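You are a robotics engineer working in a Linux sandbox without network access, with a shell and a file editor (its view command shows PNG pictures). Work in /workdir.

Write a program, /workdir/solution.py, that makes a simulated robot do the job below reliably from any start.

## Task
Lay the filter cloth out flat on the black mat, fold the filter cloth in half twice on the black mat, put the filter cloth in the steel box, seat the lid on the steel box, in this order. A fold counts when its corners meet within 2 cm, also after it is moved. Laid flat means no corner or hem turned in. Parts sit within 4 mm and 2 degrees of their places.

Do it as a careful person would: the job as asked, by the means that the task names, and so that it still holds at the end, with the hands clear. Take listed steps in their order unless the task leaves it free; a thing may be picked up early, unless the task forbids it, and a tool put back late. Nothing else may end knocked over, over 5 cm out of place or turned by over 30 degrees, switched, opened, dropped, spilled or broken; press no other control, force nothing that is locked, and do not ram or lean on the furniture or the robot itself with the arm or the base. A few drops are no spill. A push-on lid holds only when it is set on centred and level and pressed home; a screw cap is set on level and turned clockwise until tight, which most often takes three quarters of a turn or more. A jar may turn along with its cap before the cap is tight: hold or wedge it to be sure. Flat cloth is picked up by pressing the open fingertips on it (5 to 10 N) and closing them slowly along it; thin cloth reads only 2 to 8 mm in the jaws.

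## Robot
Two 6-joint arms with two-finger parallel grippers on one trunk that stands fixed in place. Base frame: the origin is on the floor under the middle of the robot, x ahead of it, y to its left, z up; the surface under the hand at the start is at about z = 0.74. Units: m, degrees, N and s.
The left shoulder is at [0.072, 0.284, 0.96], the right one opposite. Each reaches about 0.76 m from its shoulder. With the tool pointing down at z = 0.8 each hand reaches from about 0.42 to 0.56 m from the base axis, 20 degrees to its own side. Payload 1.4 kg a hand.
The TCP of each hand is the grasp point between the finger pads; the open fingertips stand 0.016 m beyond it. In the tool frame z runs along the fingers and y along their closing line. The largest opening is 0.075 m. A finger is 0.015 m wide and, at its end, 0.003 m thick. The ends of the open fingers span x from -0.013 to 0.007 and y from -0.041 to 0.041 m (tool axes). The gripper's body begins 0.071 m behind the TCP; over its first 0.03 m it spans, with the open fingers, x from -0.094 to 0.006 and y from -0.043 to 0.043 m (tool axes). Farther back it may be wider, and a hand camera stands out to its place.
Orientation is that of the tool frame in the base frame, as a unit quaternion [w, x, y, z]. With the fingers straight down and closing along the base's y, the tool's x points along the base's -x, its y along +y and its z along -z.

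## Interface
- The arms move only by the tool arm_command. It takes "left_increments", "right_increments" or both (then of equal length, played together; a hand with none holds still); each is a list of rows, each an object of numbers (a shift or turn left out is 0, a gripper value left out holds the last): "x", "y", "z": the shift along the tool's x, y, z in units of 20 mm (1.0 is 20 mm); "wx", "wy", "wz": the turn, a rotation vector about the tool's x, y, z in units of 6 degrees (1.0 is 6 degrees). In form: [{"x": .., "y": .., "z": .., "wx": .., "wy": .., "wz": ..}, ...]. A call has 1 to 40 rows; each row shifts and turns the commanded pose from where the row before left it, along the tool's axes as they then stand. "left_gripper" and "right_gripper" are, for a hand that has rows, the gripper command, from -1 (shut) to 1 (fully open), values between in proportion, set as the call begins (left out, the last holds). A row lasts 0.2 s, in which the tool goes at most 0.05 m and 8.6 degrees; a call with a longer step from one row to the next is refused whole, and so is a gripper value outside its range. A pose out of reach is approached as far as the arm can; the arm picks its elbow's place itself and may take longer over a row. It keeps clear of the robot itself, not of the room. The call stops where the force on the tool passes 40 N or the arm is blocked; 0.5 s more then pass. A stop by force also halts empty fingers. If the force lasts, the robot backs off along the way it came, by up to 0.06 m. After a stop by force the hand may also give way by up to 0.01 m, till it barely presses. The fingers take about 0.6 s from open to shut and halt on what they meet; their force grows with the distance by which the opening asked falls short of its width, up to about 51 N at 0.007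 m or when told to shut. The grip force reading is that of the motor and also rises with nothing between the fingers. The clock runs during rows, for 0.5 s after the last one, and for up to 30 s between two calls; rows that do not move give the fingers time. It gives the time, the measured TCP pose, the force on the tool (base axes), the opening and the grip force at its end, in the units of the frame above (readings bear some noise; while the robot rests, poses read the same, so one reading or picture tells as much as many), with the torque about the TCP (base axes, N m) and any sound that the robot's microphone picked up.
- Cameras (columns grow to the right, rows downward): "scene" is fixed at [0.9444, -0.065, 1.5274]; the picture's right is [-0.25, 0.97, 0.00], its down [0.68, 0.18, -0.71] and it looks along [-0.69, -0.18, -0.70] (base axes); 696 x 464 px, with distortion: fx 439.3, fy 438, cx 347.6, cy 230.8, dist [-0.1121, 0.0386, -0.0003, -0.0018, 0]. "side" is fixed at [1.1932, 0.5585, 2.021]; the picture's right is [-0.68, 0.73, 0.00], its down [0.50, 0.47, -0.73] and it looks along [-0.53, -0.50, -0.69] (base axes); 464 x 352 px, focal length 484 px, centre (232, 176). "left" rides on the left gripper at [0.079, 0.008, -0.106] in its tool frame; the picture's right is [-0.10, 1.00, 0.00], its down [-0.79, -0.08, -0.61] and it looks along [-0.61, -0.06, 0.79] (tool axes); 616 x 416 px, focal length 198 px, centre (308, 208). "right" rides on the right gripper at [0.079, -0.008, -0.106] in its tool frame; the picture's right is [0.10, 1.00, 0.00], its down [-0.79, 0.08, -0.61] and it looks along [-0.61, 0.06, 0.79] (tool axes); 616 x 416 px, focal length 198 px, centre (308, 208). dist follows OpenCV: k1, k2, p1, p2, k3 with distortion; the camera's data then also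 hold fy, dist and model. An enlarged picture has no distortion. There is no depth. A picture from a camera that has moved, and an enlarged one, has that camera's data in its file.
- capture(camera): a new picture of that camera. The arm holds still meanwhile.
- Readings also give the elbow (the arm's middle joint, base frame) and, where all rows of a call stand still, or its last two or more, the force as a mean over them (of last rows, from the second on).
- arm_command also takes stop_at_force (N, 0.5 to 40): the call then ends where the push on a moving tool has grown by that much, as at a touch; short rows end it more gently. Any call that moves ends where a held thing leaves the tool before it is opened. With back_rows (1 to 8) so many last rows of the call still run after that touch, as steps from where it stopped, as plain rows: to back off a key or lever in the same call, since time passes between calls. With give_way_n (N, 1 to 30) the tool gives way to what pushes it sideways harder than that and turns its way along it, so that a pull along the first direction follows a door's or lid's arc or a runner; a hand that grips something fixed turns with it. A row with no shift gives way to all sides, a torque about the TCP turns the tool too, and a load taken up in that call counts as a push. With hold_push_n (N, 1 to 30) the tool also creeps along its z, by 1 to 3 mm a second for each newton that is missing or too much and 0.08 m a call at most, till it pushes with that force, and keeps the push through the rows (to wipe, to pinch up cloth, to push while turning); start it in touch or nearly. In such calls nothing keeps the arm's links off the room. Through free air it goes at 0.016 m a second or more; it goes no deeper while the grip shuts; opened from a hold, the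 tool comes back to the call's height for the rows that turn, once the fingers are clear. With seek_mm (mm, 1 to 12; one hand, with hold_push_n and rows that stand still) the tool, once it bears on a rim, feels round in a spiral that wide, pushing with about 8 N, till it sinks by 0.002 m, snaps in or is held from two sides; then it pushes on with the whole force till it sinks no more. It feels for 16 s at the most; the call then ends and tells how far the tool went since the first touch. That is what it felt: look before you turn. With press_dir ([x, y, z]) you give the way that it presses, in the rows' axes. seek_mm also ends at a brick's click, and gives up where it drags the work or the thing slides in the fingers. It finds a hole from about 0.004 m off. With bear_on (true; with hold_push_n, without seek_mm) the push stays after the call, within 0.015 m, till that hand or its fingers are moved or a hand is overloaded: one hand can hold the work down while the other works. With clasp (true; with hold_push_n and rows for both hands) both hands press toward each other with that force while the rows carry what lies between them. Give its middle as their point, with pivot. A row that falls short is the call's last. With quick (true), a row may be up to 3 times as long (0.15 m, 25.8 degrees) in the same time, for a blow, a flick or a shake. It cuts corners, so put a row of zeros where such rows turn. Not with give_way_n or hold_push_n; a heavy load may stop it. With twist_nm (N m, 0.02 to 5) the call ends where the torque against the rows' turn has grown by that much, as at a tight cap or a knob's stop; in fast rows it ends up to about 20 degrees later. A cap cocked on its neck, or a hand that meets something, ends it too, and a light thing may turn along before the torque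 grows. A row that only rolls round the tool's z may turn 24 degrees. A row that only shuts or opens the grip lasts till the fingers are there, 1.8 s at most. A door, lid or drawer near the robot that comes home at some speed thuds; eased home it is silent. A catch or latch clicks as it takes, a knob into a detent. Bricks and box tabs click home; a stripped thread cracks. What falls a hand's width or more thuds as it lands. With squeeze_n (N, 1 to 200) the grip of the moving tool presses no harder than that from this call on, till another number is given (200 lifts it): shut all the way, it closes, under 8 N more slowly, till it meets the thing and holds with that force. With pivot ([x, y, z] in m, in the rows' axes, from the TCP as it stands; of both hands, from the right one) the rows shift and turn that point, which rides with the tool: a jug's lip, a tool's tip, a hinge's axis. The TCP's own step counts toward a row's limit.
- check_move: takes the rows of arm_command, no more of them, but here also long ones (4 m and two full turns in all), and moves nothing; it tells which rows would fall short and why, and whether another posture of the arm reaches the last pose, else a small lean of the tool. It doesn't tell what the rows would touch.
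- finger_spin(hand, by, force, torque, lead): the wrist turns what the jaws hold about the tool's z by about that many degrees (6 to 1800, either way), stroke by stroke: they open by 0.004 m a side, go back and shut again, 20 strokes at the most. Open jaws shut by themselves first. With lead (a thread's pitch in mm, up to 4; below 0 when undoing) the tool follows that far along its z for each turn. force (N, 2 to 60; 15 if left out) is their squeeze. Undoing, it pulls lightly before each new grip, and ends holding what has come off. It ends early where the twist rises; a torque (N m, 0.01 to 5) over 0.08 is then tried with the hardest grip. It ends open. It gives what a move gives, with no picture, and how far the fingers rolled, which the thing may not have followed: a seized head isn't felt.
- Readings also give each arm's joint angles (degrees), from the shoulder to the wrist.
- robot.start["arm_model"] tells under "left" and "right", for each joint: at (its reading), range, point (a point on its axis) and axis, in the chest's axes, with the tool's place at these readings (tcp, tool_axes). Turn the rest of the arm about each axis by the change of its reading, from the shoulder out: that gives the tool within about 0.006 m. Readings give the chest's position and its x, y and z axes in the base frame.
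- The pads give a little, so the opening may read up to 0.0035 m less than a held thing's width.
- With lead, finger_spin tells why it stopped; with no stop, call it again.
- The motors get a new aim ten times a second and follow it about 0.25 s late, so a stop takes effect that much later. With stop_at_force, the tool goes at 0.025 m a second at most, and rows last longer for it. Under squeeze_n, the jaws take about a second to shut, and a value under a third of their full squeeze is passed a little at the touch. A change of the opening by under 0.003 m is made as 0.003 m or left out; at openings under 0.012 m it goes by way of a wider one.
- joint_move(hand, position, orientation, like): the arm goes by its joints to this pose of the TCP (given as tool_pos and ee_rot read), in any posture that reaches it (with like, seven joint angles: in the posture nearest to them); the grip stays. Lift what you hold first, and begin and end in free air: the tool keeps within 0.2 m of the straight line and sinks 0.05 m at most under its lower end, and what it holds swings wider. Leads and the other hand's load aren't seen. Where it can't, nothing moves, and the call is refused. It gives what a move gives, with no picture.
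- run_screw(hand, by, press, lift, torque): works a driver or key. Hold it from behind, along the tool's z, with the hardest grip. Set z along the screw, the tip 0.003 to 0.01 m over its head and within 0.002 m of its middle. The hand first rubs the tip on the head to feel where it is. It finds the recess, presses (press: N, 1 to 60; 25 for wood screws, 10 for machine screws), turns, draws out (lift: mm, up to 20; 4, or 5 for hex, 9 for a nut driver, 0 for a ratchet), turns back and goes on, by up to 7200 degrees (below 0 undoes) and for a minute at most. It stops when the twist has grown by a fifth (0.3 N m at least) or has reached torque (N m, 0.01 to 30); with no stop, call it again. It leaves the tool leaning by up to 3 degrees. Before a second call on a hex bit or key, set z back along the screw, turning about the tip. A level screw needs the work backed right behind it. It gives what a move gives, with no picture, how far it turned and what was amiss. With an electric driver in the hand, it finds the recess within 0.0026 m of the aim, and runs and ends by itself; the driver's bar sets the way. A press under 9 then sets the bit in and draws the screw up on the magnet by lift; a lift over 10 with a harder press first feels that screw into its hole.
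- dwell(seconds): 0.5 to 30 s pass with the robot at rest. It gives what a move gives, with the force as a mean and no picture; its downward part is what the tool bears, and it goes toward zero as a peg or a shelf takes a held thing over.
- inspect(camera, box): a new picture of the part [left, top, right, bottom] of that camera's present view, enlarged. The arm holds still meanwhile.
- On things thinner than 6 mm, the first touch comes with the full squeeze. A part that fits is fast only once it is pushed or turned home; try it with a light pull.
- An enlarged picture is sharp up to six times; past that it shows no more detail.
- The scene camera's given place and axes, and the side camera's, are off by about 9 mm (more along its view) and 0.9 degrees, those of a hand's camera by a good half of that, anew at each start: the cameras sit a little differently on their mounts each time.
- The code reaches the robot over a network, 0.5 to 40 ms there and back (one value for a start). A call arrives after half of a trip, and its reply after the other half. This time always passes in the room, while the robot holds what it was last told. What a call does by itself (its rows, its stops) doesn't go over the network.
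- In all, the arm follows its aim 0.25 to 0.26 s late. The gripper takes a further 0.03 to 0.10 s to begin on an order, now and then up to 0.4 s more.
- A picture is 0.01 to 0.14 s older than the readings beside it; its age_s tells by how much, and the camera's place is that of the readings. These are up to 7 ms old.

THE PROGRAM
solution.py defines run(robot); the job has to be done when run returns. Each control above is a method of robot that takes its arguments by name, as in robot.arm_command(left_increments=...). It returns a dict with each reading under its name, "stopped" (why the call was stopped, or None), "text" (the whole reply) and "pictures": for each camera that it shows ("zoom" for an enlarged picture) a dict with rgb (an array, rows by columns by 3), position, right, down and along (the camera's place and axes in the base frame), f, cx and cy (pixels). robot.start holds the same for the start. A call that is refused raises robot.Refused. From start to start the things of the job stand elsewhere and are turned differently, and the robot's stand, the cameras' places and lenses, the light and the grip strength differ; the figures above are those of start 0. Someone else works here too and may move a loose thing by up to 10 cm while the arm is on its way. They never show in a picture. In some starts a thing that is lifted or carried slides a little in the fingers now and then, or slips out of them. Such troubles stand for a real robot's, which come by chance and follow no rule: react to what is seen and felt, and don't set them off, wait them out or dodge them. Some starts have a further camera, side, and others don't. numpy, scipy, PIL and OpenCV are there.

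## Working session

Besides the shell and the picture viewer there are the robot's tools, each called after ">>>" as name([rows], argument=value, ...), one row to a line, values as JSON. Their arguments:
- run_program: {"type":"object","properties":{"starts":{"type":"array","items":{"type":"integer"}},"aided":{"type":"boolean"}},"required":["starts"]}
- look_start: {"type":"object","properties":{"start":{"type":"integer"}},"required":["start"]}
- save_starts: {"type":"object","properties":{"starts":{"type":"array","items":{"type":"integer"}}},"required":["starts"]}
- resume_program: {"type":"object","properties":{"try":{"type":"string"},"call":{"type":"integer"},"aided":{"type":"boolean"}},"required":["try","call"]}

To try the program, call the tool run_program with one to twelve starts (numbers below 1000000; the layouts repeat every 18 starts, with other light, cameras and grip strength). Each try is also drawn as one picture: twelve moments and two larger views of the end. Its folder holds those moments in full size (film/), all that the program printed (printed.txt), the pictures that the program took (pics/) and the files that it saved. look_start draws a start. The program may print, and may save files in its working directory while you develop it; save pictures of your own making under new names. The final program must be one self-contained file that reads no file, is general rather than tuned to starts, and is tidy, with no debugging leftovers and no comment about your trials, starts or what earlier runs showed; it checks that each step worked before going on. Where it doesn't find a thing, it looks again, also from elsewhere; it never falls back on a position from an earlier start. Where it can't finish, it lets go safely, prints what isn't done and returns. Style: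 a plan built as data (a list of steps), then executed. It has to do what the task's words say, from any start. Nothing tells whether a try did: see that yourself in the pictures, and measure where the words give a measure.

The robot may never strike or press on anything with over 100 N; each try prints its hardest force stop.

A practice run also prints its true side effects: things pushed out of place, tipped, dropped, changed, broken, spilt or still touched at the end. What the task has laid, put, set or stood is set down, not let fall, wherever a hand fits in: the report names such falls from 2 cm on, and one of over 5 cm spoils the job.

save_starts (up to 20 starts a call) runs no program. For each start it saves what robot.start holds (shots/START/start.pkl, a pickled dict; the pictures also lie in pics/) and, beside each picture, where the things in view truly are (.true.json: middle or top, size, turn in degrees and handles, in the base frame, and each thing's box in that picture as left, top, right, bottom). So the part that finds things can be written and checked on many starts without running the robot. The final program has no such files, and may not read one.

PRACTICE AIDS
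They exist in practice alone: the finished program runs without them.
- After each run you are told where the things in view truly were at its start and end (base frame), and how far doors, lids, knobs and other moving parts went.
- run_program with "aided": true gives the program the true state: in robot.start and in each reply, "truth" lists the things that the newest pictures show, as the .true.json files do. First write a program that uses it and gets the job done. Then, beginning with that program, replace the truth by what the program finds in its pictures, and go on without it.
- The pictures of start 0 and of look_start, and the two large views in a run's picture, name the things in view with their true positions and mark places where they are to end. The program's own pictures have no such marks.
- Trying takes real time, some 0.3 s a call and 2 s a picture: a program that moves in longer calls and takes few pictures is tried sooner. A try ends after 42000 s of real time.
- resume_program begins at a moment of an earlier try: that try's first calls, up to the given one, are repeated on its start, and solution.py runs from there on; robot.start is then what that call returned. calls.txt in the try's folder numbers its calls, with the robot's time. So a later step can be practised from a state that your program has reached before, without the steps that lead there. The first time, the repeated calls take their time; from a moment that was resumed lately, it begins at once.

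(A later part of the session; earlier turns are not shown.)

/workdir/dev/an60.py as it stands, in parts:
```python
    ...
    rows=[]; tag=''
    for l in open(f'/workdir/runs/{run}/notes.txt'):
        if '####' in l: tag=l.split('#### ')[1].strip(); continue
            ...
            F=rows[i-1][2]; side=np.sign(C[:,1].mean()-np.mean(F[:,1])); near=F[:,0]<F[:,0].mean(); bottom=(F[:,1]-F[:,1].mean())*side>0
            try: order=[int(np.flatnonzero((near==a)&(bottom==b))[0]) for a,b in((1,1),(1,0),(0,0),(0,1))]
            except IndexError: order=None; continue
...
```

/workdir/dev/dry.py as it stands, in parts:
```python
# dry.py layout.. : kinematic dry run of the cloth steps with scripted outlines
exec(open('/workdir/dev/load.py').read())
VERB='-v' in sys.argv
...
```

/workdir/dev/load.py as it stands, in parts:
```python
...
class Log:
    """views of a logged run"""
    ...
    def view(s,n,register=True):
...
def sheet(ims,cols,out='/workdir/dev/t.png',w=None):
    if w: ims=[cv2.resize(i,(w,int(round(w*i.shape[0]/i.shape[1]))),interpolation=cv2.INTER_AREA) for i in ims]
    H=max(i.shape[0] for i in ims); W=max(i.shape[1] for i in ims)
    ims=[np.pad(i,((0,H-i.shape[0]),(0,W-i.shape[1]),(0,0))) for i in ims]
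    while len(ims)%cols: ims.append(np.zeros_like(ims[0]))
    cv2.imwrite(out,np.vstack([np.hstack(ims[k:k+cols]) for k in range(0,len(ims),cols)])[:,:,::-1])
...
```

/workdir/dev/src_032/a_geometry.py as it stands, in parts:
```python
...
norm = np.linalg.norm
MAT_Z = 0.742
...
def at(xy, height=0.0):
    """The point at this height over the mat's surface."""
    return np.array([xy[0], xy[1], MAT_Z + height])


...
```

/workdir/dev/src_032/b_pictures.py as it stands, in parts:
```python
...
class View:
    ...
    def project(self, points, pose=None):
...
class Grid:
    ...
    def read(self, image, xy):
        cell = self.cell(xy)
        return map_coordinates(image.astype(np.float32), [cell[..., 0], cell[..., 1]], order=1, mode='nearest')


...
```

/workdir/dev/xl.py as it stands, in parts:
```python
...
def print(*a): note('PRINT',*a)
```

```bash
cd /workdir && cat > dev/an61.py <<'EOF'
# tips after hem lays and mends
import sys,re,numpy as np,glob
R=[]
for f in sorted(sum((glob.glob(f'/workdir/runs/{p}*/notes.txt') for p in sys.argv[1:]),[])):
    prev=None; laid=None; flips=None
    for l in open(f):
        if '####' in l: laid=None; tag=l
        m=re.search(r'taut [\d.]+ flips \[(.*?)\]',l)
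        if m: flips=['True' in x for x in m[1].split(',')]
        m=re.search(r'\]    (laid|mended) ([lr] w.*)',l)
        if m: laid=(m[1],re.findall(r'([lr]) w(\d+) z(-?\d+) pinch (-?\d+) tool (\[\[.*?\]\])',m[2]))
        m=re.search(r'== area [\d.]+ open ([\d.]+).*?(\[\[.*?\]\])',l)
        if m:
            C=np.array(eval(m[2]),float)
            if laid and float(m[1])>.94:
                for j,(h,w,z,p,T) in enumerate(laid[1]):
                    T=np.array(eval(T))[0]
                    if np.linalg.norm(T)>40: continue
                    if laid[0]=='laid': k=int((C[:,:2]@[-1,1 if h=='l' else -1]).argmax())
                    else: k=int(np.linalg.norm(C-prev,axis=1).argmax())
                    a,b=C[(k+1)%4],C[k-1]; short=np.mean([np.linalg.norm((C[k]-a)[:2]),np.linalg.norm((C[k]-b)[:2])])
                    R.append((laid[0],k%2,int(flips[j]) if laid[0]=='laid' else 0,T[2],int(w),T[0],T[1],C[k,2],short,prev[k,2],f.split('/')[3],l.split(' ')[0]))
            prev=C
for r in sorted(R): print('%-6s weak%d flip%d depth %3d w%d lat %3d y %3d -> z %2d side %3.0f (z before %2d) %s %s'%r)
EOF
python3 dev/an61.py 026 029 030 033 | cut -c1-100 | awk '{print}' | sed 's/_start/_/' | head -190
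```

```text
laid   weak0 flip0 depth -19 w19 lat   4 y   0 -> z  4 side 320 (z before 11) 033_22 [169
laid   weak0 flip0 depth -14 w18 lat   5 y   0 -> z  5 side 315 (z before  0) 033_20 [222
laid   weak0 flip0 depth -13 w17 lat   0 y   2 -> z  6 side 317 (z before  1) 026_5 [99
laid   weak0 flip0 depth -12 w22 lat -10 y   0 -> z 19 side 299 (z before  3) 026_10 [100
laid   weak0 flip0 depth  -7 w15 lat   0 y  -1 -> z  1 side 312 (z before  1) 033_22 [231
laid   weak0 flip0 depth  -7 w16 lat   2 y  -1 -> z  1 side 317 (z before  1) 029_4 [137
laid   weak0 flip0 depth  -6 w17 lat   1 y  -1 -> z  6 side 309 (z before  9) 033_27 [151
laid   weak0 flip0 depth  -5 w16 lat   1 y  -1 -> z  1 side 318 (z before  1) 033_35 [136
laid   weak0 flip0 depth  -4 w19 lat -11 y   0 -> z 20 side 303 (z before 26) 033_25 [76
laid   weak0 flip0 depth   4 w18 lat   7 y -11 -> z  1 side 301 (z before 11) 030_12 [226
laid   weak0 flip1 depth -28 w17 lat   8 y   1 -> z  1 side 316 (z before 12) 033_19 [76
laid   weak0 flip1 depth -24 w19 lat  -3 y   1 -> z  1 side 311 (z before  2) 033_31 [131
laid   weak0 flip1 depth -21 w18 lat  -4 y   0 -> z  1 side 316 (z before  4) 026_13 [127
laid   weak0 flip1 depth -20 w19 lat  -4 y  -1 -> z  1 side 323 (z before  1) 029_9 [108
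laid   weak0 flip1 depth -20 w20 lat   3 y  -1 -> z  2 side 323 (z before  8) 033_32 [291
laid   weak0 flip1 depth -18 w18 lat   1 y  -1 -> z  1 side 324 (z before  3) 033_19 [337
laid   weak0 flip1 depth -18 w19 lat   0 y   4 -> z  1 side 325 (z before  4) 033_22 [108
laid   weak0 flip1 depth -16 w17 lat   1 y   2 -> z  8 side 313 (z before 11) 033_27 [183
laid   weak0 flip1 depth -16 w17 lat  10 y   0 -> z  2 side 317 (z before  1) 029_10 [106
laid   weak0 flip1 depth -16 w19 lat   3 y  -1 -> z  2 side 319 (z before  1) 029_7 [135
laid   weak0 flip1 depth -15 w17 lat  -4 y   0 -> z  9 side 310 (z before  9) 033_27 [120
laid   weak0 flip1 depth -14 w14 lat   0 y   1 -> z -1 side 324 (z before  5) 026_4 [100
laid   weak0 flip1 depth -14 w17 lat  -2 y   0 -> z  1 side 320 (z before 12) 026_17 [156
laid   weak0 flip1 depth -11 w15 lat  -2 y   0 -> z  7 side 301 (z before  4) 030_5 [144
laid   weak0 flip1 depth -11 w16 lat   0 y   0 -> z  1 side 320 (z before  1) 029_2 [105
laid   weak0 flip1 depth -11 w18 lat -14 y   0 -> z  0 side 317 (z before  4) 033_20 [177
laid   weak0 flip1 depth -11 w18 lat  -1 y  -2 -> z 13 side 308 (z before  2) 029_13 [76
laid   weak0 flip1 depth -10 w17 lat   2 y   2 -> z  1 side 311 (z before  1) 033_22 [314
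laid   weak0 flip1 depth -10 w18 lat   2 y  -1 -> z  3 side 315 (z before  1) 026_13 [99
laid   weak0 flip1 depth  -9 w16 lat  -4 y   1 -> z  8 side 319 (z before 12) 030_9 [280
laid   weak0 flip1 depth  -9 w17 lat   0 y  -1 -> z  1 side 317 (z before  6) 033_25 [104
laid   weak0 flip1 depth  -9 w17 lat   1 y  -1 -> z  1 side 313 (z before  4) 033_20 [291
laid   weak0 flip1 depth  -9 w18 lat  -1 y   2 -> z  1 side 322 (z before  5) 029_12 [140
laid   weak0 flip1 depth  -9 w19 lat  -6 y   1 -> z  4 side 307 (z before  4) 026_17 [130
laid   weak0 flip1 depth  -9 w19 lat  -4 y   1 -> z  1 side 312 (z before  2) 033_31 [190
laid   weak0 flip1 depth  -8 w18 lat  -6 y  -1 -> z  2 side 315 (z before  5) 033_20 [148
laid   weak0 flip1 depth  -8 w18 lat  -3 y   0 -> z  1 side 315 (z before  4) 033_19 [369
laid   weak0 flip1 depth  -7 w15 lat   3 y   0 -> z  6 side 316 (z before  3) 033_33 [106
laid   weak0 flip1 depth  -7 w16 lat  -3 y   0 -> z  3 side 320 (z before  4) 026_2 [97
laid   weak0 flip1 depth  -6 w16 lat   0 y   1 -> z 13 side 313 (z before  1) 033_23 [121
laid   weak0 flip1 depth  -5 w17 lat   4 y  -3 -> z  1 side 316 (z before  1) 026_1 [99
laid   weak0 flip1 depth  -5 w17 lat   5 y  -2 -> z  9 side 317 (z before  1) 030_5 [255
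laid   weak0 flip1 depth  -5 w22 lat   9 y  -1 -> z 16 side 301 (z before  1) 033_22 [265
laid   weak0 flip1 depth  -4 w16 lat   1 y   0 -> z  2 side 318 (z before  1) 033_35 [185
laid   weak0 flip1 depth  -4 w18 lat -10 y  -1 -> z  6 side 282 (z before  6) 029_12 [109
laid   weak0 flip1 depth  -4 w19 lat   5 y  -1 -> z 11 side 311 (z before  1) 033_28 [241
laid   weak0 flip1 depth  -3 w16 lat   1 y   0 -> z 20 side 303 (z before -1) 026_2 [72
laid   weak0 flip1 depth  -3 w18 lat   3 y  -1 -> z 10 side 314 (z before  1) 029_14 [125
laid   weak0 flip1 depth  -3 w18 lat   3 y   1 -> z 10 side 320 (z before  1) 026_14 [113
laid   weak0 flip1 depth  -3 w18 lat   7 y  11 -> z  6 side 314 (z before  1) 029_13 [104
laid   weak0 flip1 depth  -3 w19 lat  -2 y   0 -> z 11 side 313 (z before  1) 026_12 [110
laid   weak0 flip1 depth  -2 w14 lat   4 y   1 -> z  1 side 316 (z before  1) 033_22 [203
laid   weak0 flip1 depth  -2 w16 lat   2 y   0 -> z  5 side 318 (z before  1) 033_30 [204
laid   weak0 flip1 depth  -2 w23 lat  12 y  12 -> z  1 side 320 (z before  2) 033_35 [108
laid   weak0 flip1 depth  -1 w16 lat   0 y   1 -> z  6 side 310 (z before  0) 033_28 [211
laid   weak0 flip1 depth  -1 w17 lat  -3 y   1 -> z  8 side 311 (z before  1) 033_20 [319
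laid   weak0 flip1 depth  -1 w17 lat   5 y  -1 -> z 11 side 312 (z before  1) 033_22 [141
laid   weak0 flip1 depth  -1 w18 lat   3 y  -2 -> z  9 side 303 (z before  1) 026_15 [97
laid   weak0 flip1 depth  -1 w18 lat   6 y  -2 -> z  9 side 313 (z before  1) 026_15 [153
laid   weak0 flip1 depth  -1 w20 lat   0 y  -2 -> z 10 side 319 (z before  1) 029_15 [181
laid   weak0 flip1 depth   0 w19 lat   4 y  -2 -> z 12 side 303 (z before  1) 033_31 [159
laid   weak0 flip1 depth   1 w25 lat  -7 y  13 -> z  9 side 312 (z before  1) 029_5 [171
laid   weak0 flip1 depth   3 w22 lat  -4 y   1 -> z 14 side 306 (z before  1) 026_15 [123
laid   weak0 flip1 depth   9 w18 lat   5 y  -1 -> z 11 side 313 (z before  3) 026_10 [127
laid   weak0 flip1 depth  17 w21 lat -27 y -14 -> z  1 side 319 (z before  1) 026_7 [124
laid   weak1 flip0 depth -27 w21 lat  18 y -12 -> z 23 side 293 (z before  9) 030_12 [226
laid   weak1 flip0 depth -14 w17 lat   7 y  -1 -> z  6 side 318 (z before 11) 026_5 [99
laid   weak1 flip0 depth -13 w17 lat  -5 y  -1 -> z  4 side 321 (z before  8) 033_22 [169
laid   weak1 flip0 depth  -7 w20 lat   3 y   1 -> z  1 side 312 (z before 14) 026_10 [100
laid   weak1 flip0 depth  -7 w24 lat  18 y  -8 -> z -1 side 305 (z before  9) 033_22 [231
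laid   weak1 flip0 depth  -6 w17 lat  -1 y   1 -> z  1 side 306 (z before  9) 033_27 [151
laid   weak1 flip0 depth  -5 w19 lat   2 y   0 -> z  1 side 316 (z before 11) 033_25 [76
laid   weak1 flip0 depth  -4 w18 lat   1 y   0 -> z  1 side 315 (z before  1) 033_20 [222
laid   weak1 flip0 depth  -3 w18 lat   1 y   0 -> z  1 side 316 (z before  1) 033_35 [136
laid   weak1 flip0 depth  13 w22 lat  -7 y  23 -> z -23 side 313 (z before  4) 029_4 [137
laid   weak1 flip1 depth -26 w20 lat   0 y   0 -> z -1 side 314 (z before  3) 029_2 [105
laid   weak1 flip1 depth -25 w20 lat   6 y  -2 -> z  1 side 323 (z before  9) 026_4 [100
laid   weak1 flip1 depth -25 w21 lat   7 y   1 -> z  1 side 313 (z before 17) 030_5 [255
laid   weak1 flip1 depth -20 w19 lat   6 y  -1 -> z  1 side 313 (z before 10) 029_9 [108
laid   weak1 flip1 depth -19 w19 lat   4 y  -2 -> z  1 side 324 (z before  6) 033_22 [108
laid   weak1 flip1 depth -19 w20 lat   3 y   0 -> z  1 side 322 (z before  8) 029_15 [181
laid   weak1 flip1 depth -19 w20 lat   3 y   0 -> z  1 side 324 (z before  7) 033_32 [291
laid   weak1 flip1 depth -18 w16 lat   2 y   2 -> z  1 side 322 (z before 11) 026_2 [97
laid   weak1 flip1 depth -18 w18 lat  -5 y   0 -> z  1 side 321 (z before  8) 033_20 [177
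laid   weak1 flip1 depth -18 w19 lat  11 y -19 -> z 16 side 306 (z before  4) 033_20 [291
laid   weak1 flip1 depth -17 w20 lat   6 y   0 -> z  1 side 320 (z before 12) 033_19 [337
laid   weak1 flip1 depth -16 w17 lat   2 y  -1 -> z  1 side 319 (z before  5) 033_35 [108
laid   weak1 flip1 depth -15 w18 lat   0 y   4 -> z  1 side 322 (z before 11) 026_14 [113
laid   weak1 flip1 depth -15 w18 lat   4 y   0 -> z  1 side 318 (z before  9) 026_10 [127
laid   weak1 flip1 depth -14 w19 lat   2 y  -1 -> z  3 side 318 (z before 10) 030_9 [280
laid   weak1 flip1 depth -12 w19 lat  -6 y   0 -> z  5 side 322 (z before  7) 033_30 [204
laid   weak1 flip1 depth -11 w24 lat   4 y   0 -> z 10 side 310 (z before  3) 033_25 [104
laid   weak1 flip1 depth -10 w14 lat   5 y  -1 -> z  1 side 323 (z before  5) 033_35 [185
laid   weak1 flip1 depth -10 w17 lat   5 y   2 -> z  9 side 318 (z before  8) 026_1 [99
laid   weak1 flip1 depth -10 w19 lat  -2 y   1 -> z  9 side 319 (z before  2) 026_17 [156
laid   weak1 flip1 depth -10 w22 lat  -3 y  -2 -> z 10 side 310 (z before  4) 033_23 [121
laid   weak1 flip1 depth -10 w23 lat  -1 y   0 -> z  9 side 310 (z before  5) 033_27 [120
laid   weak1 flip1 depth -10 w24 lat -23 y -11 -> z 16 side 298 (z before  7) 033_22 [314
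laid   weak1 flip1 depth  -9 w18 lat  18 y  -2 -> z  8 side 313 (z before  1) 033_33 [106
laid   weak1 flip1 depth  -9 w19 lat  -1 y  -2 -> z  6 side 318 (z before 11) 029_12 [140
laid   weak1 flip1 depth  -9 w23 lat   2 y   0 -> z  8 side 313 (z before  4) 029_7 [135
laid   weak1 flip1 depth  -9 w23 lat   2 y   0 -> z  9 side 312 (z before  4) 029_10 [106
laid   weak1 flip1 depth  -9 w24 lat   0 y  -2 -> z  8 side 310 (z before  5) 033_20 [148
laid   weak1 flip1 depth  -7 w21 lat   1 y   0 -> z  9 side 297 (z before  1) 030_5 [144
laid   weak1 flip1 depth  -7 w22 lat  -3 y   0 -> z 11 side 309 (z before 10) 033_20 [319
laid   weak1 flip1 depth  -6 w22 lat   1 y   2 -> z  8 side 309 (z before  2) 026_12 [110
laid   weak1 flip1 depth  -5 w22 lat  -2 y  -1 -> z  9 side 312 (z before  3) 033_22 [203
laid   weak1 flip1 depth  -4 w22 lat  -2 y  -4 -> z 12 side 311 (z before  5) 033_19 [76
laid   weak1 flip1 depth  -3 w17 lat  11 y  -1 -> z  9 side 312 (z before  1) 033_19 [369
laid   weak1 flip1 depth  -3 w17 lat  11 y   0 -> z  8 side 310 (z before -1) 033_27 [183
laid   weak1 flip1 depth  -3 w19 lat   4 y   0 -> z  8 side 311 (z before  5) 033_22 [141
laid   weak1 flip1 depth  -3 w19 lat   6 y  -1 -> z  8 side 311 (z before  1) 026_7 [124
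laid   weak1 flip1 depth  -2 w19 lat   3 y   1 -> z  7 side 311 (z before  1) 033_30 [122
laid   weak1 flip1 depth  -2 w20 lat   2 y   1 -> z  9 side 311 (z before -1) 026_15 [153
laid   weak1 flip1 depth  -2 w23 lat  -3 y  -3 -> z 14 side 303 (z before  1) 029_5 [171
laid   weak1 flip1 depth  -1 w20 lat   2 y   1 -> z 12 side 310 (z before  1) 033_22 [265
laid   weak1 flip1 depth   0 w18 lat   1 y  -2 -> z  7 side 309 (z before  1) 029_13 [104
laid   weak1 flip1 depth   0 w18 lat   2 y  -3 -> z  9 side 304 (z before  1) 026_15 [123
laid   weak1 flip1 depth   0 w21 lat   0 y   8 -> z 12 side 309 (z before  1) 029_13 [76
laid   weak1 flip1 depth   0 w22 lat  -8 y   1 -> z 16 side 310 (z before  3) 033_28 [241
laid   weak1 flip1 depth   1 w19 lat   5 y  20 -> z 21 side 301 (z before  1) 026_17 [130
laid   weak1 flip1 depth   1 w20 lat   3 y  -1 -> z 17 side 299 (z before  1) 026_2 [72
laid   weak1 flip1 depth   1 w21 lat   0 y  -1 -> z 13 side 311 (z before  1) 026_13 [127
laid   weak1 flip1 depth   2 w18 lat -17 y  -3 -> z  8 side 310 (z before  1) 033_28 [211
laid   weak1 flip1 depth   3 w21 lat  -2 y   6 -> z 15 side 304 (z before -1) 026_13 [99
laid   weak1 flip1 depth   3 w24 lat  -3 y   2 -> z 16 side 310 (z before  2) 029_14 [125
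laid   weak1 flip1 depth   7 w19 lat   3 y  -7 -> z 15 side 305 (z before  1) 033_31 [190
laid   weak1 flip1 depth   7 w24 lat  -5 y  10 -> z 16 side 285 (z before  1) 033_31 [159
laid   weak1 flip1 depth   9 w22 lat  -1 y  -8 -> z 16 side 305 (z before  1) 033_31 [131
laid   weak1 flip1 depth   9 w26 lat  -6 y -10 -> z  1 side 291 (z before 10) 026_15 [97
laid   weak1 flip1 depth  24 w24 lat  21 y  21 -> z  2 side 262 (z before  1) 029_12 [109
mended weak0 flip0 depth -10 w29 lat   1 y  -1 -> z 15 side 287 (z before 16) 033_22 [286
mended weak0 flip0 depth  -6 w23 lat   0 y   1 -> z  5 side 314 (z before  5) 033_20 [243
mended weak0 flip0 depth  -4 w23 lat  -7 y   1 -> z  5 side 313 (z before  8) 033_27 [204
mended weak0 flip0 depth   2 w22 lat  -5 y   1 -> z  1 side 313 (z before  1) 033_35 [157
mended weak1 flip0 depth -20 w18 lat   3 y   0 -> z  7 side 319 (z before 10) 033_23 [155
mended weak1 flip0 depth -19 w18 lat   1 y  -1 -> z 14 side 314 (z before 16) 033_28 [262
mended weak1 flip0 depth -18 w19 lat   2 y  -1 -> z  8 side 320 (z before 13) 033_25 [159
mended weak1 flip0 depth -14 w18 lat   1 y   4 -> z 10 side 319 (z before 12) 033_19 [97
mended weak1 flip0 depth -13 w19 lat   2 y   0 -> z  4 side 321 (z before 15) 033_31 [227
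mended weak1 flip0 depth -12 w16 lat   5 y  -1 -> z 10 side 317 (z before  7) 033_30 [143
mended weak1 flip0 depth  -5 w14 lat   0 y   0 -> z 13 side 317 (z before 10) 033_25 [138
```

```bash
cd /workdir && cat > dev/an62.py <<'EOF'
# an62.py tag runs.. : rectified zooms of hem corners after F1 (tag=F1) or F2/BOX, with true corners
exec(open('/workdir/dev/load.py').read())
import re
ims=[]; want=sys.argv[1]
for run in sys.argv[2:]:
    L=Log(run); tag=''; k=0
    for l in open(f'runs/{run}/notes.txt'):
        if '####' in l: tag='F2' if 'again' in l else 'F1' if 'in half' in l else 'BOX' if 'put the' in l else 'x'
        m=re.search(r'== area.*?(\[\[.*?\]\])',l)
        if m: C=np.array(eval(m[1]))/1e3+[0,0,MAT_Z]
        m=re.search(r'zooms (\d+) (\[.*\])',l)
        if m and tag==want:
            n=int(m[1]); xy=np.array(eval(m[2]))/1e3
            for j in range(3):
                v=L.view(n+j); P=v.project(C); c=v.project(at(xy,.005)); s=v.focal[0]*.05/norm(at(xy)-v.place)
                c=c*.6+.4*v.project(at(xy*.7+.3*C[:,:2].mean(0),.005)) if want=='F1' else c
                M=np.array([[120/s,0,120-c[0]*120/s],[0,120/s,120-c[1]*120/s]]); im=cv2.warpAffine(np.ascontiguousarray(v.rgb),M,(240,240),flags=cv2.INTER_AREA)
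                im=np.clip((im/255.)**1.5*300,0,255).astype(np.uint8)
                for i,p in enumerate(P): q=tuple(int(x) for x in M@np.r_[p-.5,1]); cv2.circle(im,q,2,(255,0,0),-1); cv2.putText(im,str(i),(q[0]+4,q[1]),0,.4,(255,0,0))
                cv2.putText(im,f'{run[9:]} {n+j}',(2,12),0,.45,(0,255,0)); ims.append(im)
sheet(ims,6)
EOF
python3 dev/an62.py F1 033_start19 033_start25 033_start27 033_start33 033_start32
```

```text
(no output)
```

View /workdir/dev/t.png

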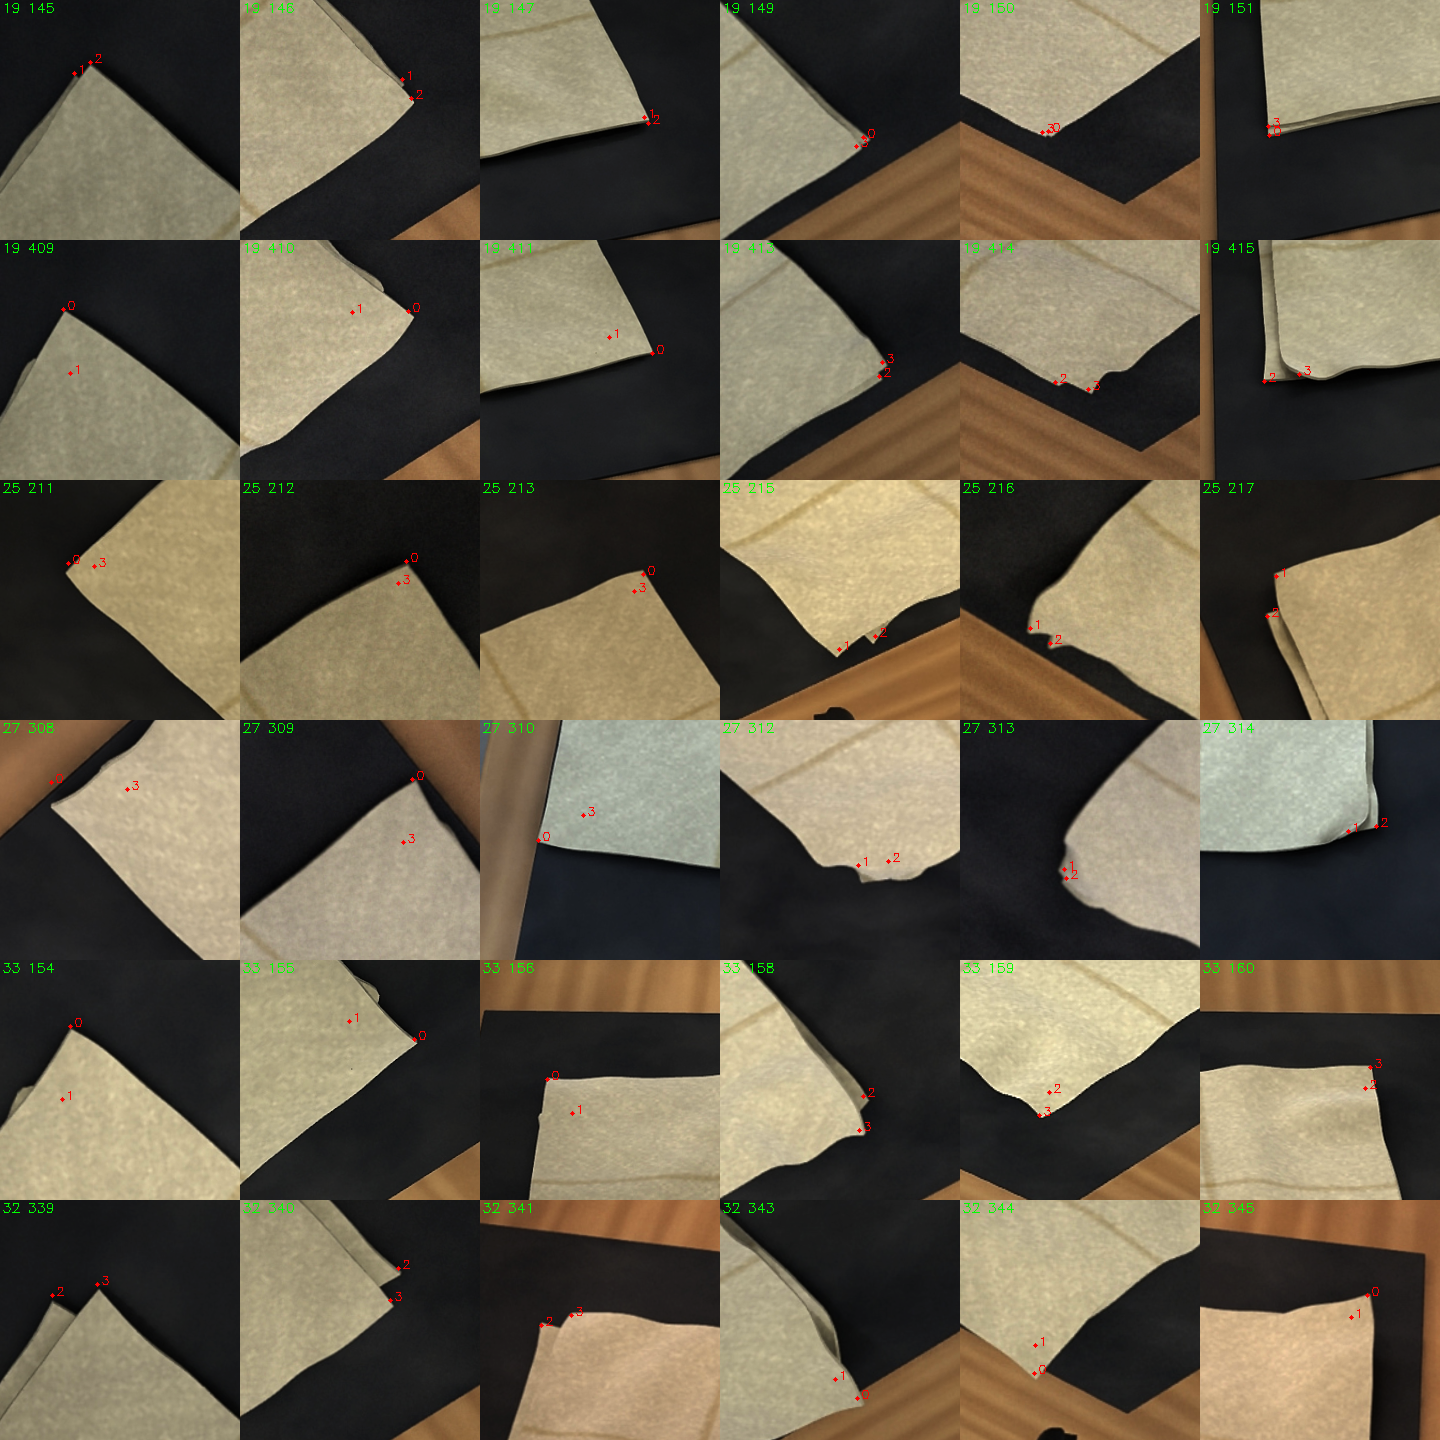

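```bash
cd /workdir && sed -i 's/for a,b in((1,1),(1,0),(0,0),(0,1))/for a,b in((1,0),(1,1),(0,1),(0,0))/' dev/an60.py && python3 dev/an60.py 026_start1 026_start12 026_start13 026_start14 029_start10 029_start12 029_start13 029_start14 029_start9 | awk '!s[substr($0,12)]++' ; grep -h "held" runs/029_start{9,10,12,13,14}/notes.txt | grep -E "centre|stack|f2end|loose" | cut -c1-100
```

```text
## 026_start1
  flat z [1 9 7 1] own [0, 1, 2, 3] side 1.0  F1 (ahead,out,z) near top-bottom [ 8 -1 10] far [26 -4  9]
  157 201s  F2  snap 0    out [ 101   90 -105  -87] lat [ 93  86 -88 -92] z [ 1 11 92 78] D 289 xy 275
  162 205s  F2  snap 2    out [ 27  16 -24 -20] lat [ 14   7   1 -21] z [ 1 11 78 76] D 95 xy 59
  167 207s  F2  snap 6    out [11  5 -8 -8] lat [-4 -9 17 -4] z [ 1  5 23 24] D 36 xy 28
  173 209s  F2  snap end  out [11  4 -8 -8] lat [-3 -8 16 -5] z [ 1  5 22 23] D 33 xy 26
  182 221s  F2  == area   out [  3  -1  16 -17] lat [  1  -5  19 -15] z [ 1  3 13 33] D 51 xy 47
  197 245s  BOX snap 1    out [-1 -9 19 -9] lat [ 6  6 -8 -3] z [1 2 1 7] D 32 xy 32
  201 247s  BOX snap 4    out [  0  -8  20 -11] lat [  5   8 -10  -3] z [ 1  3  1 15] D 35 xy 33
  205 250s  BOX snap 6    out [  6  -2  13 -17] lat [  4   8 -16   4] z [3 4 3 9] D 36 xy 36
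  212 258s  BOX == area   out [  6  -2  13 -17] lat [  4   8 -16   4] z [3 3 3 9] D 36 xy 36
## 026_start12
  flat z [ 8 11 20  1] own [1, 2, 3, 0] side -1.0  F1 (ahead,out,z) near top-bottom [-6  7 12] far [-2 -3  8]
  167 211s  F2  snap 0    out [ 92  97 -92 -96] lat [ 98  89 -93 -93] z [ 9 21 92 71] D 278 xy 268
  172 215s  F2  snap 2    out [ 17  22 -13 -26] lat [ 21  12 -16 -18] z [ 9 22 89 74] D 93 xy 58
  177 217s  F2  snap 6    out [  2   8   2 -12] lat [ 3 -6  3  0] z [ 9 21 33 17] D 24 xy 21
  181 217s  F2  snap end  out [  2   8   2 -12] lat [ 3 -6  3  0] z [ 9 21 33 17] D 24 xy 21
  190 225s  F2  == area   out [-3  4  7 -8] lat [ 6 -4  3 -5] z [ 5 14 16 14] D 18 xy 18
  203 246s  BOX snap 1    out [-16  -6  -1  23] lat [  5  13   2 -19] z [ 7 17 12 17] D 46 xy 45
  207 249s  BOX snap 4    out [-14  -8  -1  24] lat [  0  11  -1 -10] z [ 4 14 10 25] D 45 xy 39
  211 252s  BOX snap 6    out [-12 -12  -3  26] lat [  3  12  -2 -14] z [11 18 11 10] D 47 xy 46
  218 260s  BOX == area   out [-12 -12  -3  26] lat [  3  12  -2 -14] z [11 18 11 10] D 47 xy 46
## 026_start13
  flat z [13  1  1  2] own [1, 0, 3, 2] side 1.0  F1 (ahead,out,z) near top-bottom [-7 16  0] far [ 0 -6  2]
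  195 240s  F2  snap 0    out [ 87 101 -99 -89] lat [ 96  80 -87 -89] z [ 1  2 71 71] D 270 xy 261
  200 244s  F2  snap 2    out [ 13  28 -24 -18] lat [ 25   8 -11 -22] z [ 1  2 72 72] D 90 xy 56
  205 246s  F2  snap 6    out [-4 11 -6 -1] lat [ 8 -7  5 -6] z [ 1  1 13 17] D 25 xy 22
  211 248s  F2  snap end  out [-3 11 -6 -2] lat [ 7 -8  7 -5] z [ 1  2 19 22] D 29 xy 23
  220 256s  F2  == area   out [-8  6 -1  4] lat [ 6 -7  4 -3] z [ 1  2 15 10] D 19 xy 19
  232 276s  BOX snap 1    out [ 11  -1   6 -16] lat [10 -5  2 -7] z [ 1  1 18 15] D 35 xy 32
  236 278s  BOX snap 4    out [ 11  -2   7 -17] lat [11 -4  1 -8] z [ 1  3 22 24] D 41 xy 34
  240 281s  BOX snap 6    out [ 19   2   0 -22] lat [-7 -5 11  1] z [ 3  3 16  8] D 42 xy 42
  247 289s  BOX == area   out [ 19   2   0 -22] lat [-7 -5 11  1] z [ 3  3 16  8] D 42 xy 42
## 026_start14
  flat z [10  1  1  1] own [0, 1, 2, 3] side 1.0  F1 (ahead,out,z) near top-bottom [3 2 0] far [10 -3 -2]
  170 226s  F2  snap 0    out [ 100   98 -102  -95] lat [ 95  83 -88 -90] z [ 1  1 88 72] D 286 xy 272
  175 230s  F2  snap 2    out [ 23  21 -18 -25] lat [ 23  11 -11 -22] z [ 1  1 84 74] D 99 xy 65
  180 232s  F2  snap 6    out [ 4  3  0 -7] lat [ 4 -7  8 -5] z [ 1  1 24 18] D 27 xy 15
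  186 234s  F2  snap end  out [ 6  5 -2 -9] lat [ 5 -5  7 -6] z [ 1  1 27 21] D 30 xy 19
  195 242s  F2  == area   out [-1 -2 10 -7] lat [ 6 -4  8 -9] z [1 1 1 6] D 25 xy 24
  242 311s  BOX == area   out [  2   1  18 -22] lat [-4 -9  9  4] z [1 1 1 6] D 40 xy 40
## 029_start10
  flat z [9 2 4 1] own [1, 0, 3, 2] side -1.0  F1 (ahead,out,z) near top-bottom [-3 21  5] far [ 3 -3  3]
  181 217s  F2  snap end  out [ 1 17 -9 -8] lat [11 -4 -3 -5] z [ 8  9 23 24] D 30 xy 26
  190 224s  F2  == area   out [-6 10 -2 -2] lat [13 -1 -5 -7] z [ 8  8 18 13] D 22 xy 22
  205 243s  BOX snap hang out [-11  -8   8  12] lat [  1   5   5 -11] z [47 46 60 69] D 35 xy 26
  216 254s  BOX == area   out [-15   0   8   7] lat [  0   4  13 -17] z [ 1  2 12  8] D 30 xy 30
  231 273s  BOX snap hang out [-16  -1  16   1] lat [-35 -52  37  49] z [ 84 105   1   1] D 145 xy 101
  242 284s  BOX == area   out [-23  11  13  -1] lat [ -1  23 -16  -6] z [6 4 2 1] D 42 xy 42
  flat z [1 6 4 1] own [2, 1, 0, 3] side -1.0  F1 (ahead,out,z) near top-bottom [15  6  7] far [ 5 -9  1]
  213 252s  F2  snap end  out [11  3 -5 -9] lat [  3 -14  13  -1] z [ 1 10 24 19] D 31 xy 28
  222 260s  F2  == area   out [ 3 -3  4 -5] lat [  4 -12   8   0] z [ 1  5  6 15] D 21 xy 21
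  238 279s  BOX snap hang out [ 9 -9  4 -4] lat [ 11  -1   1 -11] z [ 79  99 104 118] D 47 xy 26
  249 291s  BOX == area   out [-26 -26  11  40] lat [-8  2 -9 15] z [1 4 7 1] D 70 xy 70
  265 309s  BOX snap hang out [  0 -11  -2  13] lat [-12   1  13  -2] z [29 58 60 75] D 49 xy 25
  276 325s  BOX == area   out [ 8 -6  4 -7] lat [-26   1  10  15] z [ 1  3  1 15] D 46 xy 44
  291 342s  BOX snap hang out [ 5 -4 -7  7] lat [-25   0  22   4] z [42 47 45 67] D 49 xy 49
  302 358s  BOX == area   out [  4   0   7 -10] lat [-21   1  23  -4] z [13  3  1 13] D 46 xy 44
  317 376s  BOX snap hang out [-31  -8  29  10] lat [  0   1  11 -12] z [ 1 29 64 71] D 88 xy 61
  328 387s  BOX == area   out [-14  -1  22  -6] lat [-33 -16  28  21] z [1 3 1 7] D 71 xy 71
  343 405s  BOX snap hang out [ 21  -3 -13  -5] lat [-18  -8   4  23] z [33 19  4 43] D 49 xy 48
  354 415s  BOX == area   out [ -1   7  19 -25] lat [-32  -2  22  11] z [2 1 1 6] D 58 xy 58
  flat z [7 6 6 3] own [3, 2, 1, 0] side 1.0  F1 (ahead,out,z) near top-bottom [-13 -27   7] far [-15 -10   4]
  178 205s  F2  snap end  out [ 0 -7  6  1] lat [-5 20 -9 -6] z [ 1  8 19 15] D 34 xy 32
  187 212s  F2  == area   out [ -4 -11   8   7] lat [ -2  23 -12 -10] z [ 1  6  9 14] D 40 xy 40
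  202 229s  BOX snap hang out [-3 -9  0 12] lat [-11  11  -1   2] z [43 45 36 47] D 23 xy 23
  213 240s  BOX == area   out [-5 -4  6  3] lat [-11  15  -4   0] z [ 1  1  1 13] D 25 xy 25
  flat z [10 16  6  1] own [0, 1, 2, 3] side 1.0  F1 (ahead,out,z) near top-bottom [ 19 -11  17] far [19 10  0]
  190 236s  F2  snap end  out [ 18 -10   2 -11] lat [ 6 -2  5 -9] z [ 1 11 28 16] D 36 xy 33
  199 243s  F2  == area   out [  9 -13  15 -11] lat [ 6  0  1 -7] z [ 1  7 16 11] D 29 xy 28
  214 261s  BOX snap hang out [-7 -1 -5 13] lat [-14   6  19 -11] z [34 52 36 65] D 46 xy 35
  225 277s  BOX == area   out [  9  -7  14 -16] lat [ -9   3  18 -12] z [ 1  7 11  4] D 44 xy 43
  241 297s  BOX snap hang out [ 18   2   5 -25] lat [-8 -9 20 -2] z [  1  12 115 128] D 134 xy 43
  252 309s  BOX == area   out [  8 -11  16 -13] lat [-67 -70  78  59] z [ 1 11  2  1] D 151 xy 150
## 029_start9
  flat z [ 1  1  2 14] own [3, 2, 1, 0] side -1.0  F1 (ahead,out,z) near top-bottom [1 5 1] far [ 3 -1 10]
  172 199s  F2  == area   out [ 110  108 -112 -107] lat [ 121  115 -121 -114] z [2 2 6 1] D 329 xy 329
  193 220s  F2  snap end  out [10  8 -9 -9] lat [ 5 -1  0 -4] z [ 3  3 18 19] D 27 xy 21
  202 232s  F2  == area   out [ 1 -1  2 -3] lat [ 3 -4  6 -6] z [ 1  3 13 14] D 16 xy 13
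  218 250s  BOX snap hang out [-13  -5  16   2] lat [  7   7  -2 -12] z [19 20 30 33] D 32 xy 30
  229 260s  BOX == area   out [ 0  3  4 -7] lat [-12   0  12  -1] z [ 2  1 11  8] D 26 xy 24
  244 278s  BOX snap hang out [-10 -18  16  13] lat [-16  -1  13   4] z [37 39 39 45] D 38 xy 38
  255 289s  BOX == area   out [-11 -13  12  12] lat [-14   1  14  -2] z [ 1  1 13  8] D 38 xy 36
  270 306s  BOX snap hang out [ 27  21 -41  -7] lat [ 36  47 -32 -51] z [  6   6 103 113] D 148 xy 102
  281 317s  BOX == area   out [ 19  14 -16 -17] lat [-25 -13  22  16] z [4 5 4 3] D 59 xy 59
  296 335s  BOX snap hang out [-29  11  -6  25] lat [-21  20  -1   2] z [144 187 116 119] D 76 xy 58
  307 346s  BOX == area   out [-25  54 -37   8] lat [-25  -2   7  20] z [2 1 5 1] D 91 xy 91
[240 274s]    held centre l sw0 op46 st3.0 ld12 sl0.85 | w32 z11 pinch 40 tool [[-16, -155, 37], [-2
[266 302s]    held stack l sw-45 op56 st4.5 ld12 sl0.85 | w54 z14 pinch 31 tool [[-18, -86, 41], [8,
[292 331s]    held loose l sw45 op56 st4.5 ld12 sl0.85 | w51 z16 pinch 46 tool [[48, -9, -10], [59, 
[201 239s]    held centre l sw0 op56 st4.5 ld4 sl0.85 | w38 z16 pinch 46 tool [[-19, -142, 54], [-15
[227 268s]    held stack l sw-45 op46 st4.5 ld4 sl0.85 | w25 z17 pinch 12 tool [[-40, -103, 50], [-1
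[234 275s]    held stack l sw-45 op56 st4.5 ld12 sl0.85 | w62 z16 pinch 51 tool [[26, -92, 35], [38,
[287 339s]    held centre l sw0 op46 st4.5 ld12 sl0.85 | w34 z16 pinch 44 tool [[26, -139, 49], [11,
[198 226s]    held centre r sw0 op46 st3.0 ld12 sl0.85 | w42 z12 pinch 42 tool [[12, 157, 40], [-12,
[210 258s]    held centre r sw0 op46 st3.0 ld4 sl0.85 | w32 z13 pinch 38 tool [[-11, 154, 35], [-5, 
[237 293s]    held stack r sw45 op56 st4.5 ld12 sl0.85 | w88 z15 pinch 52 tool [[-21, 78, 37], [6, 9
```

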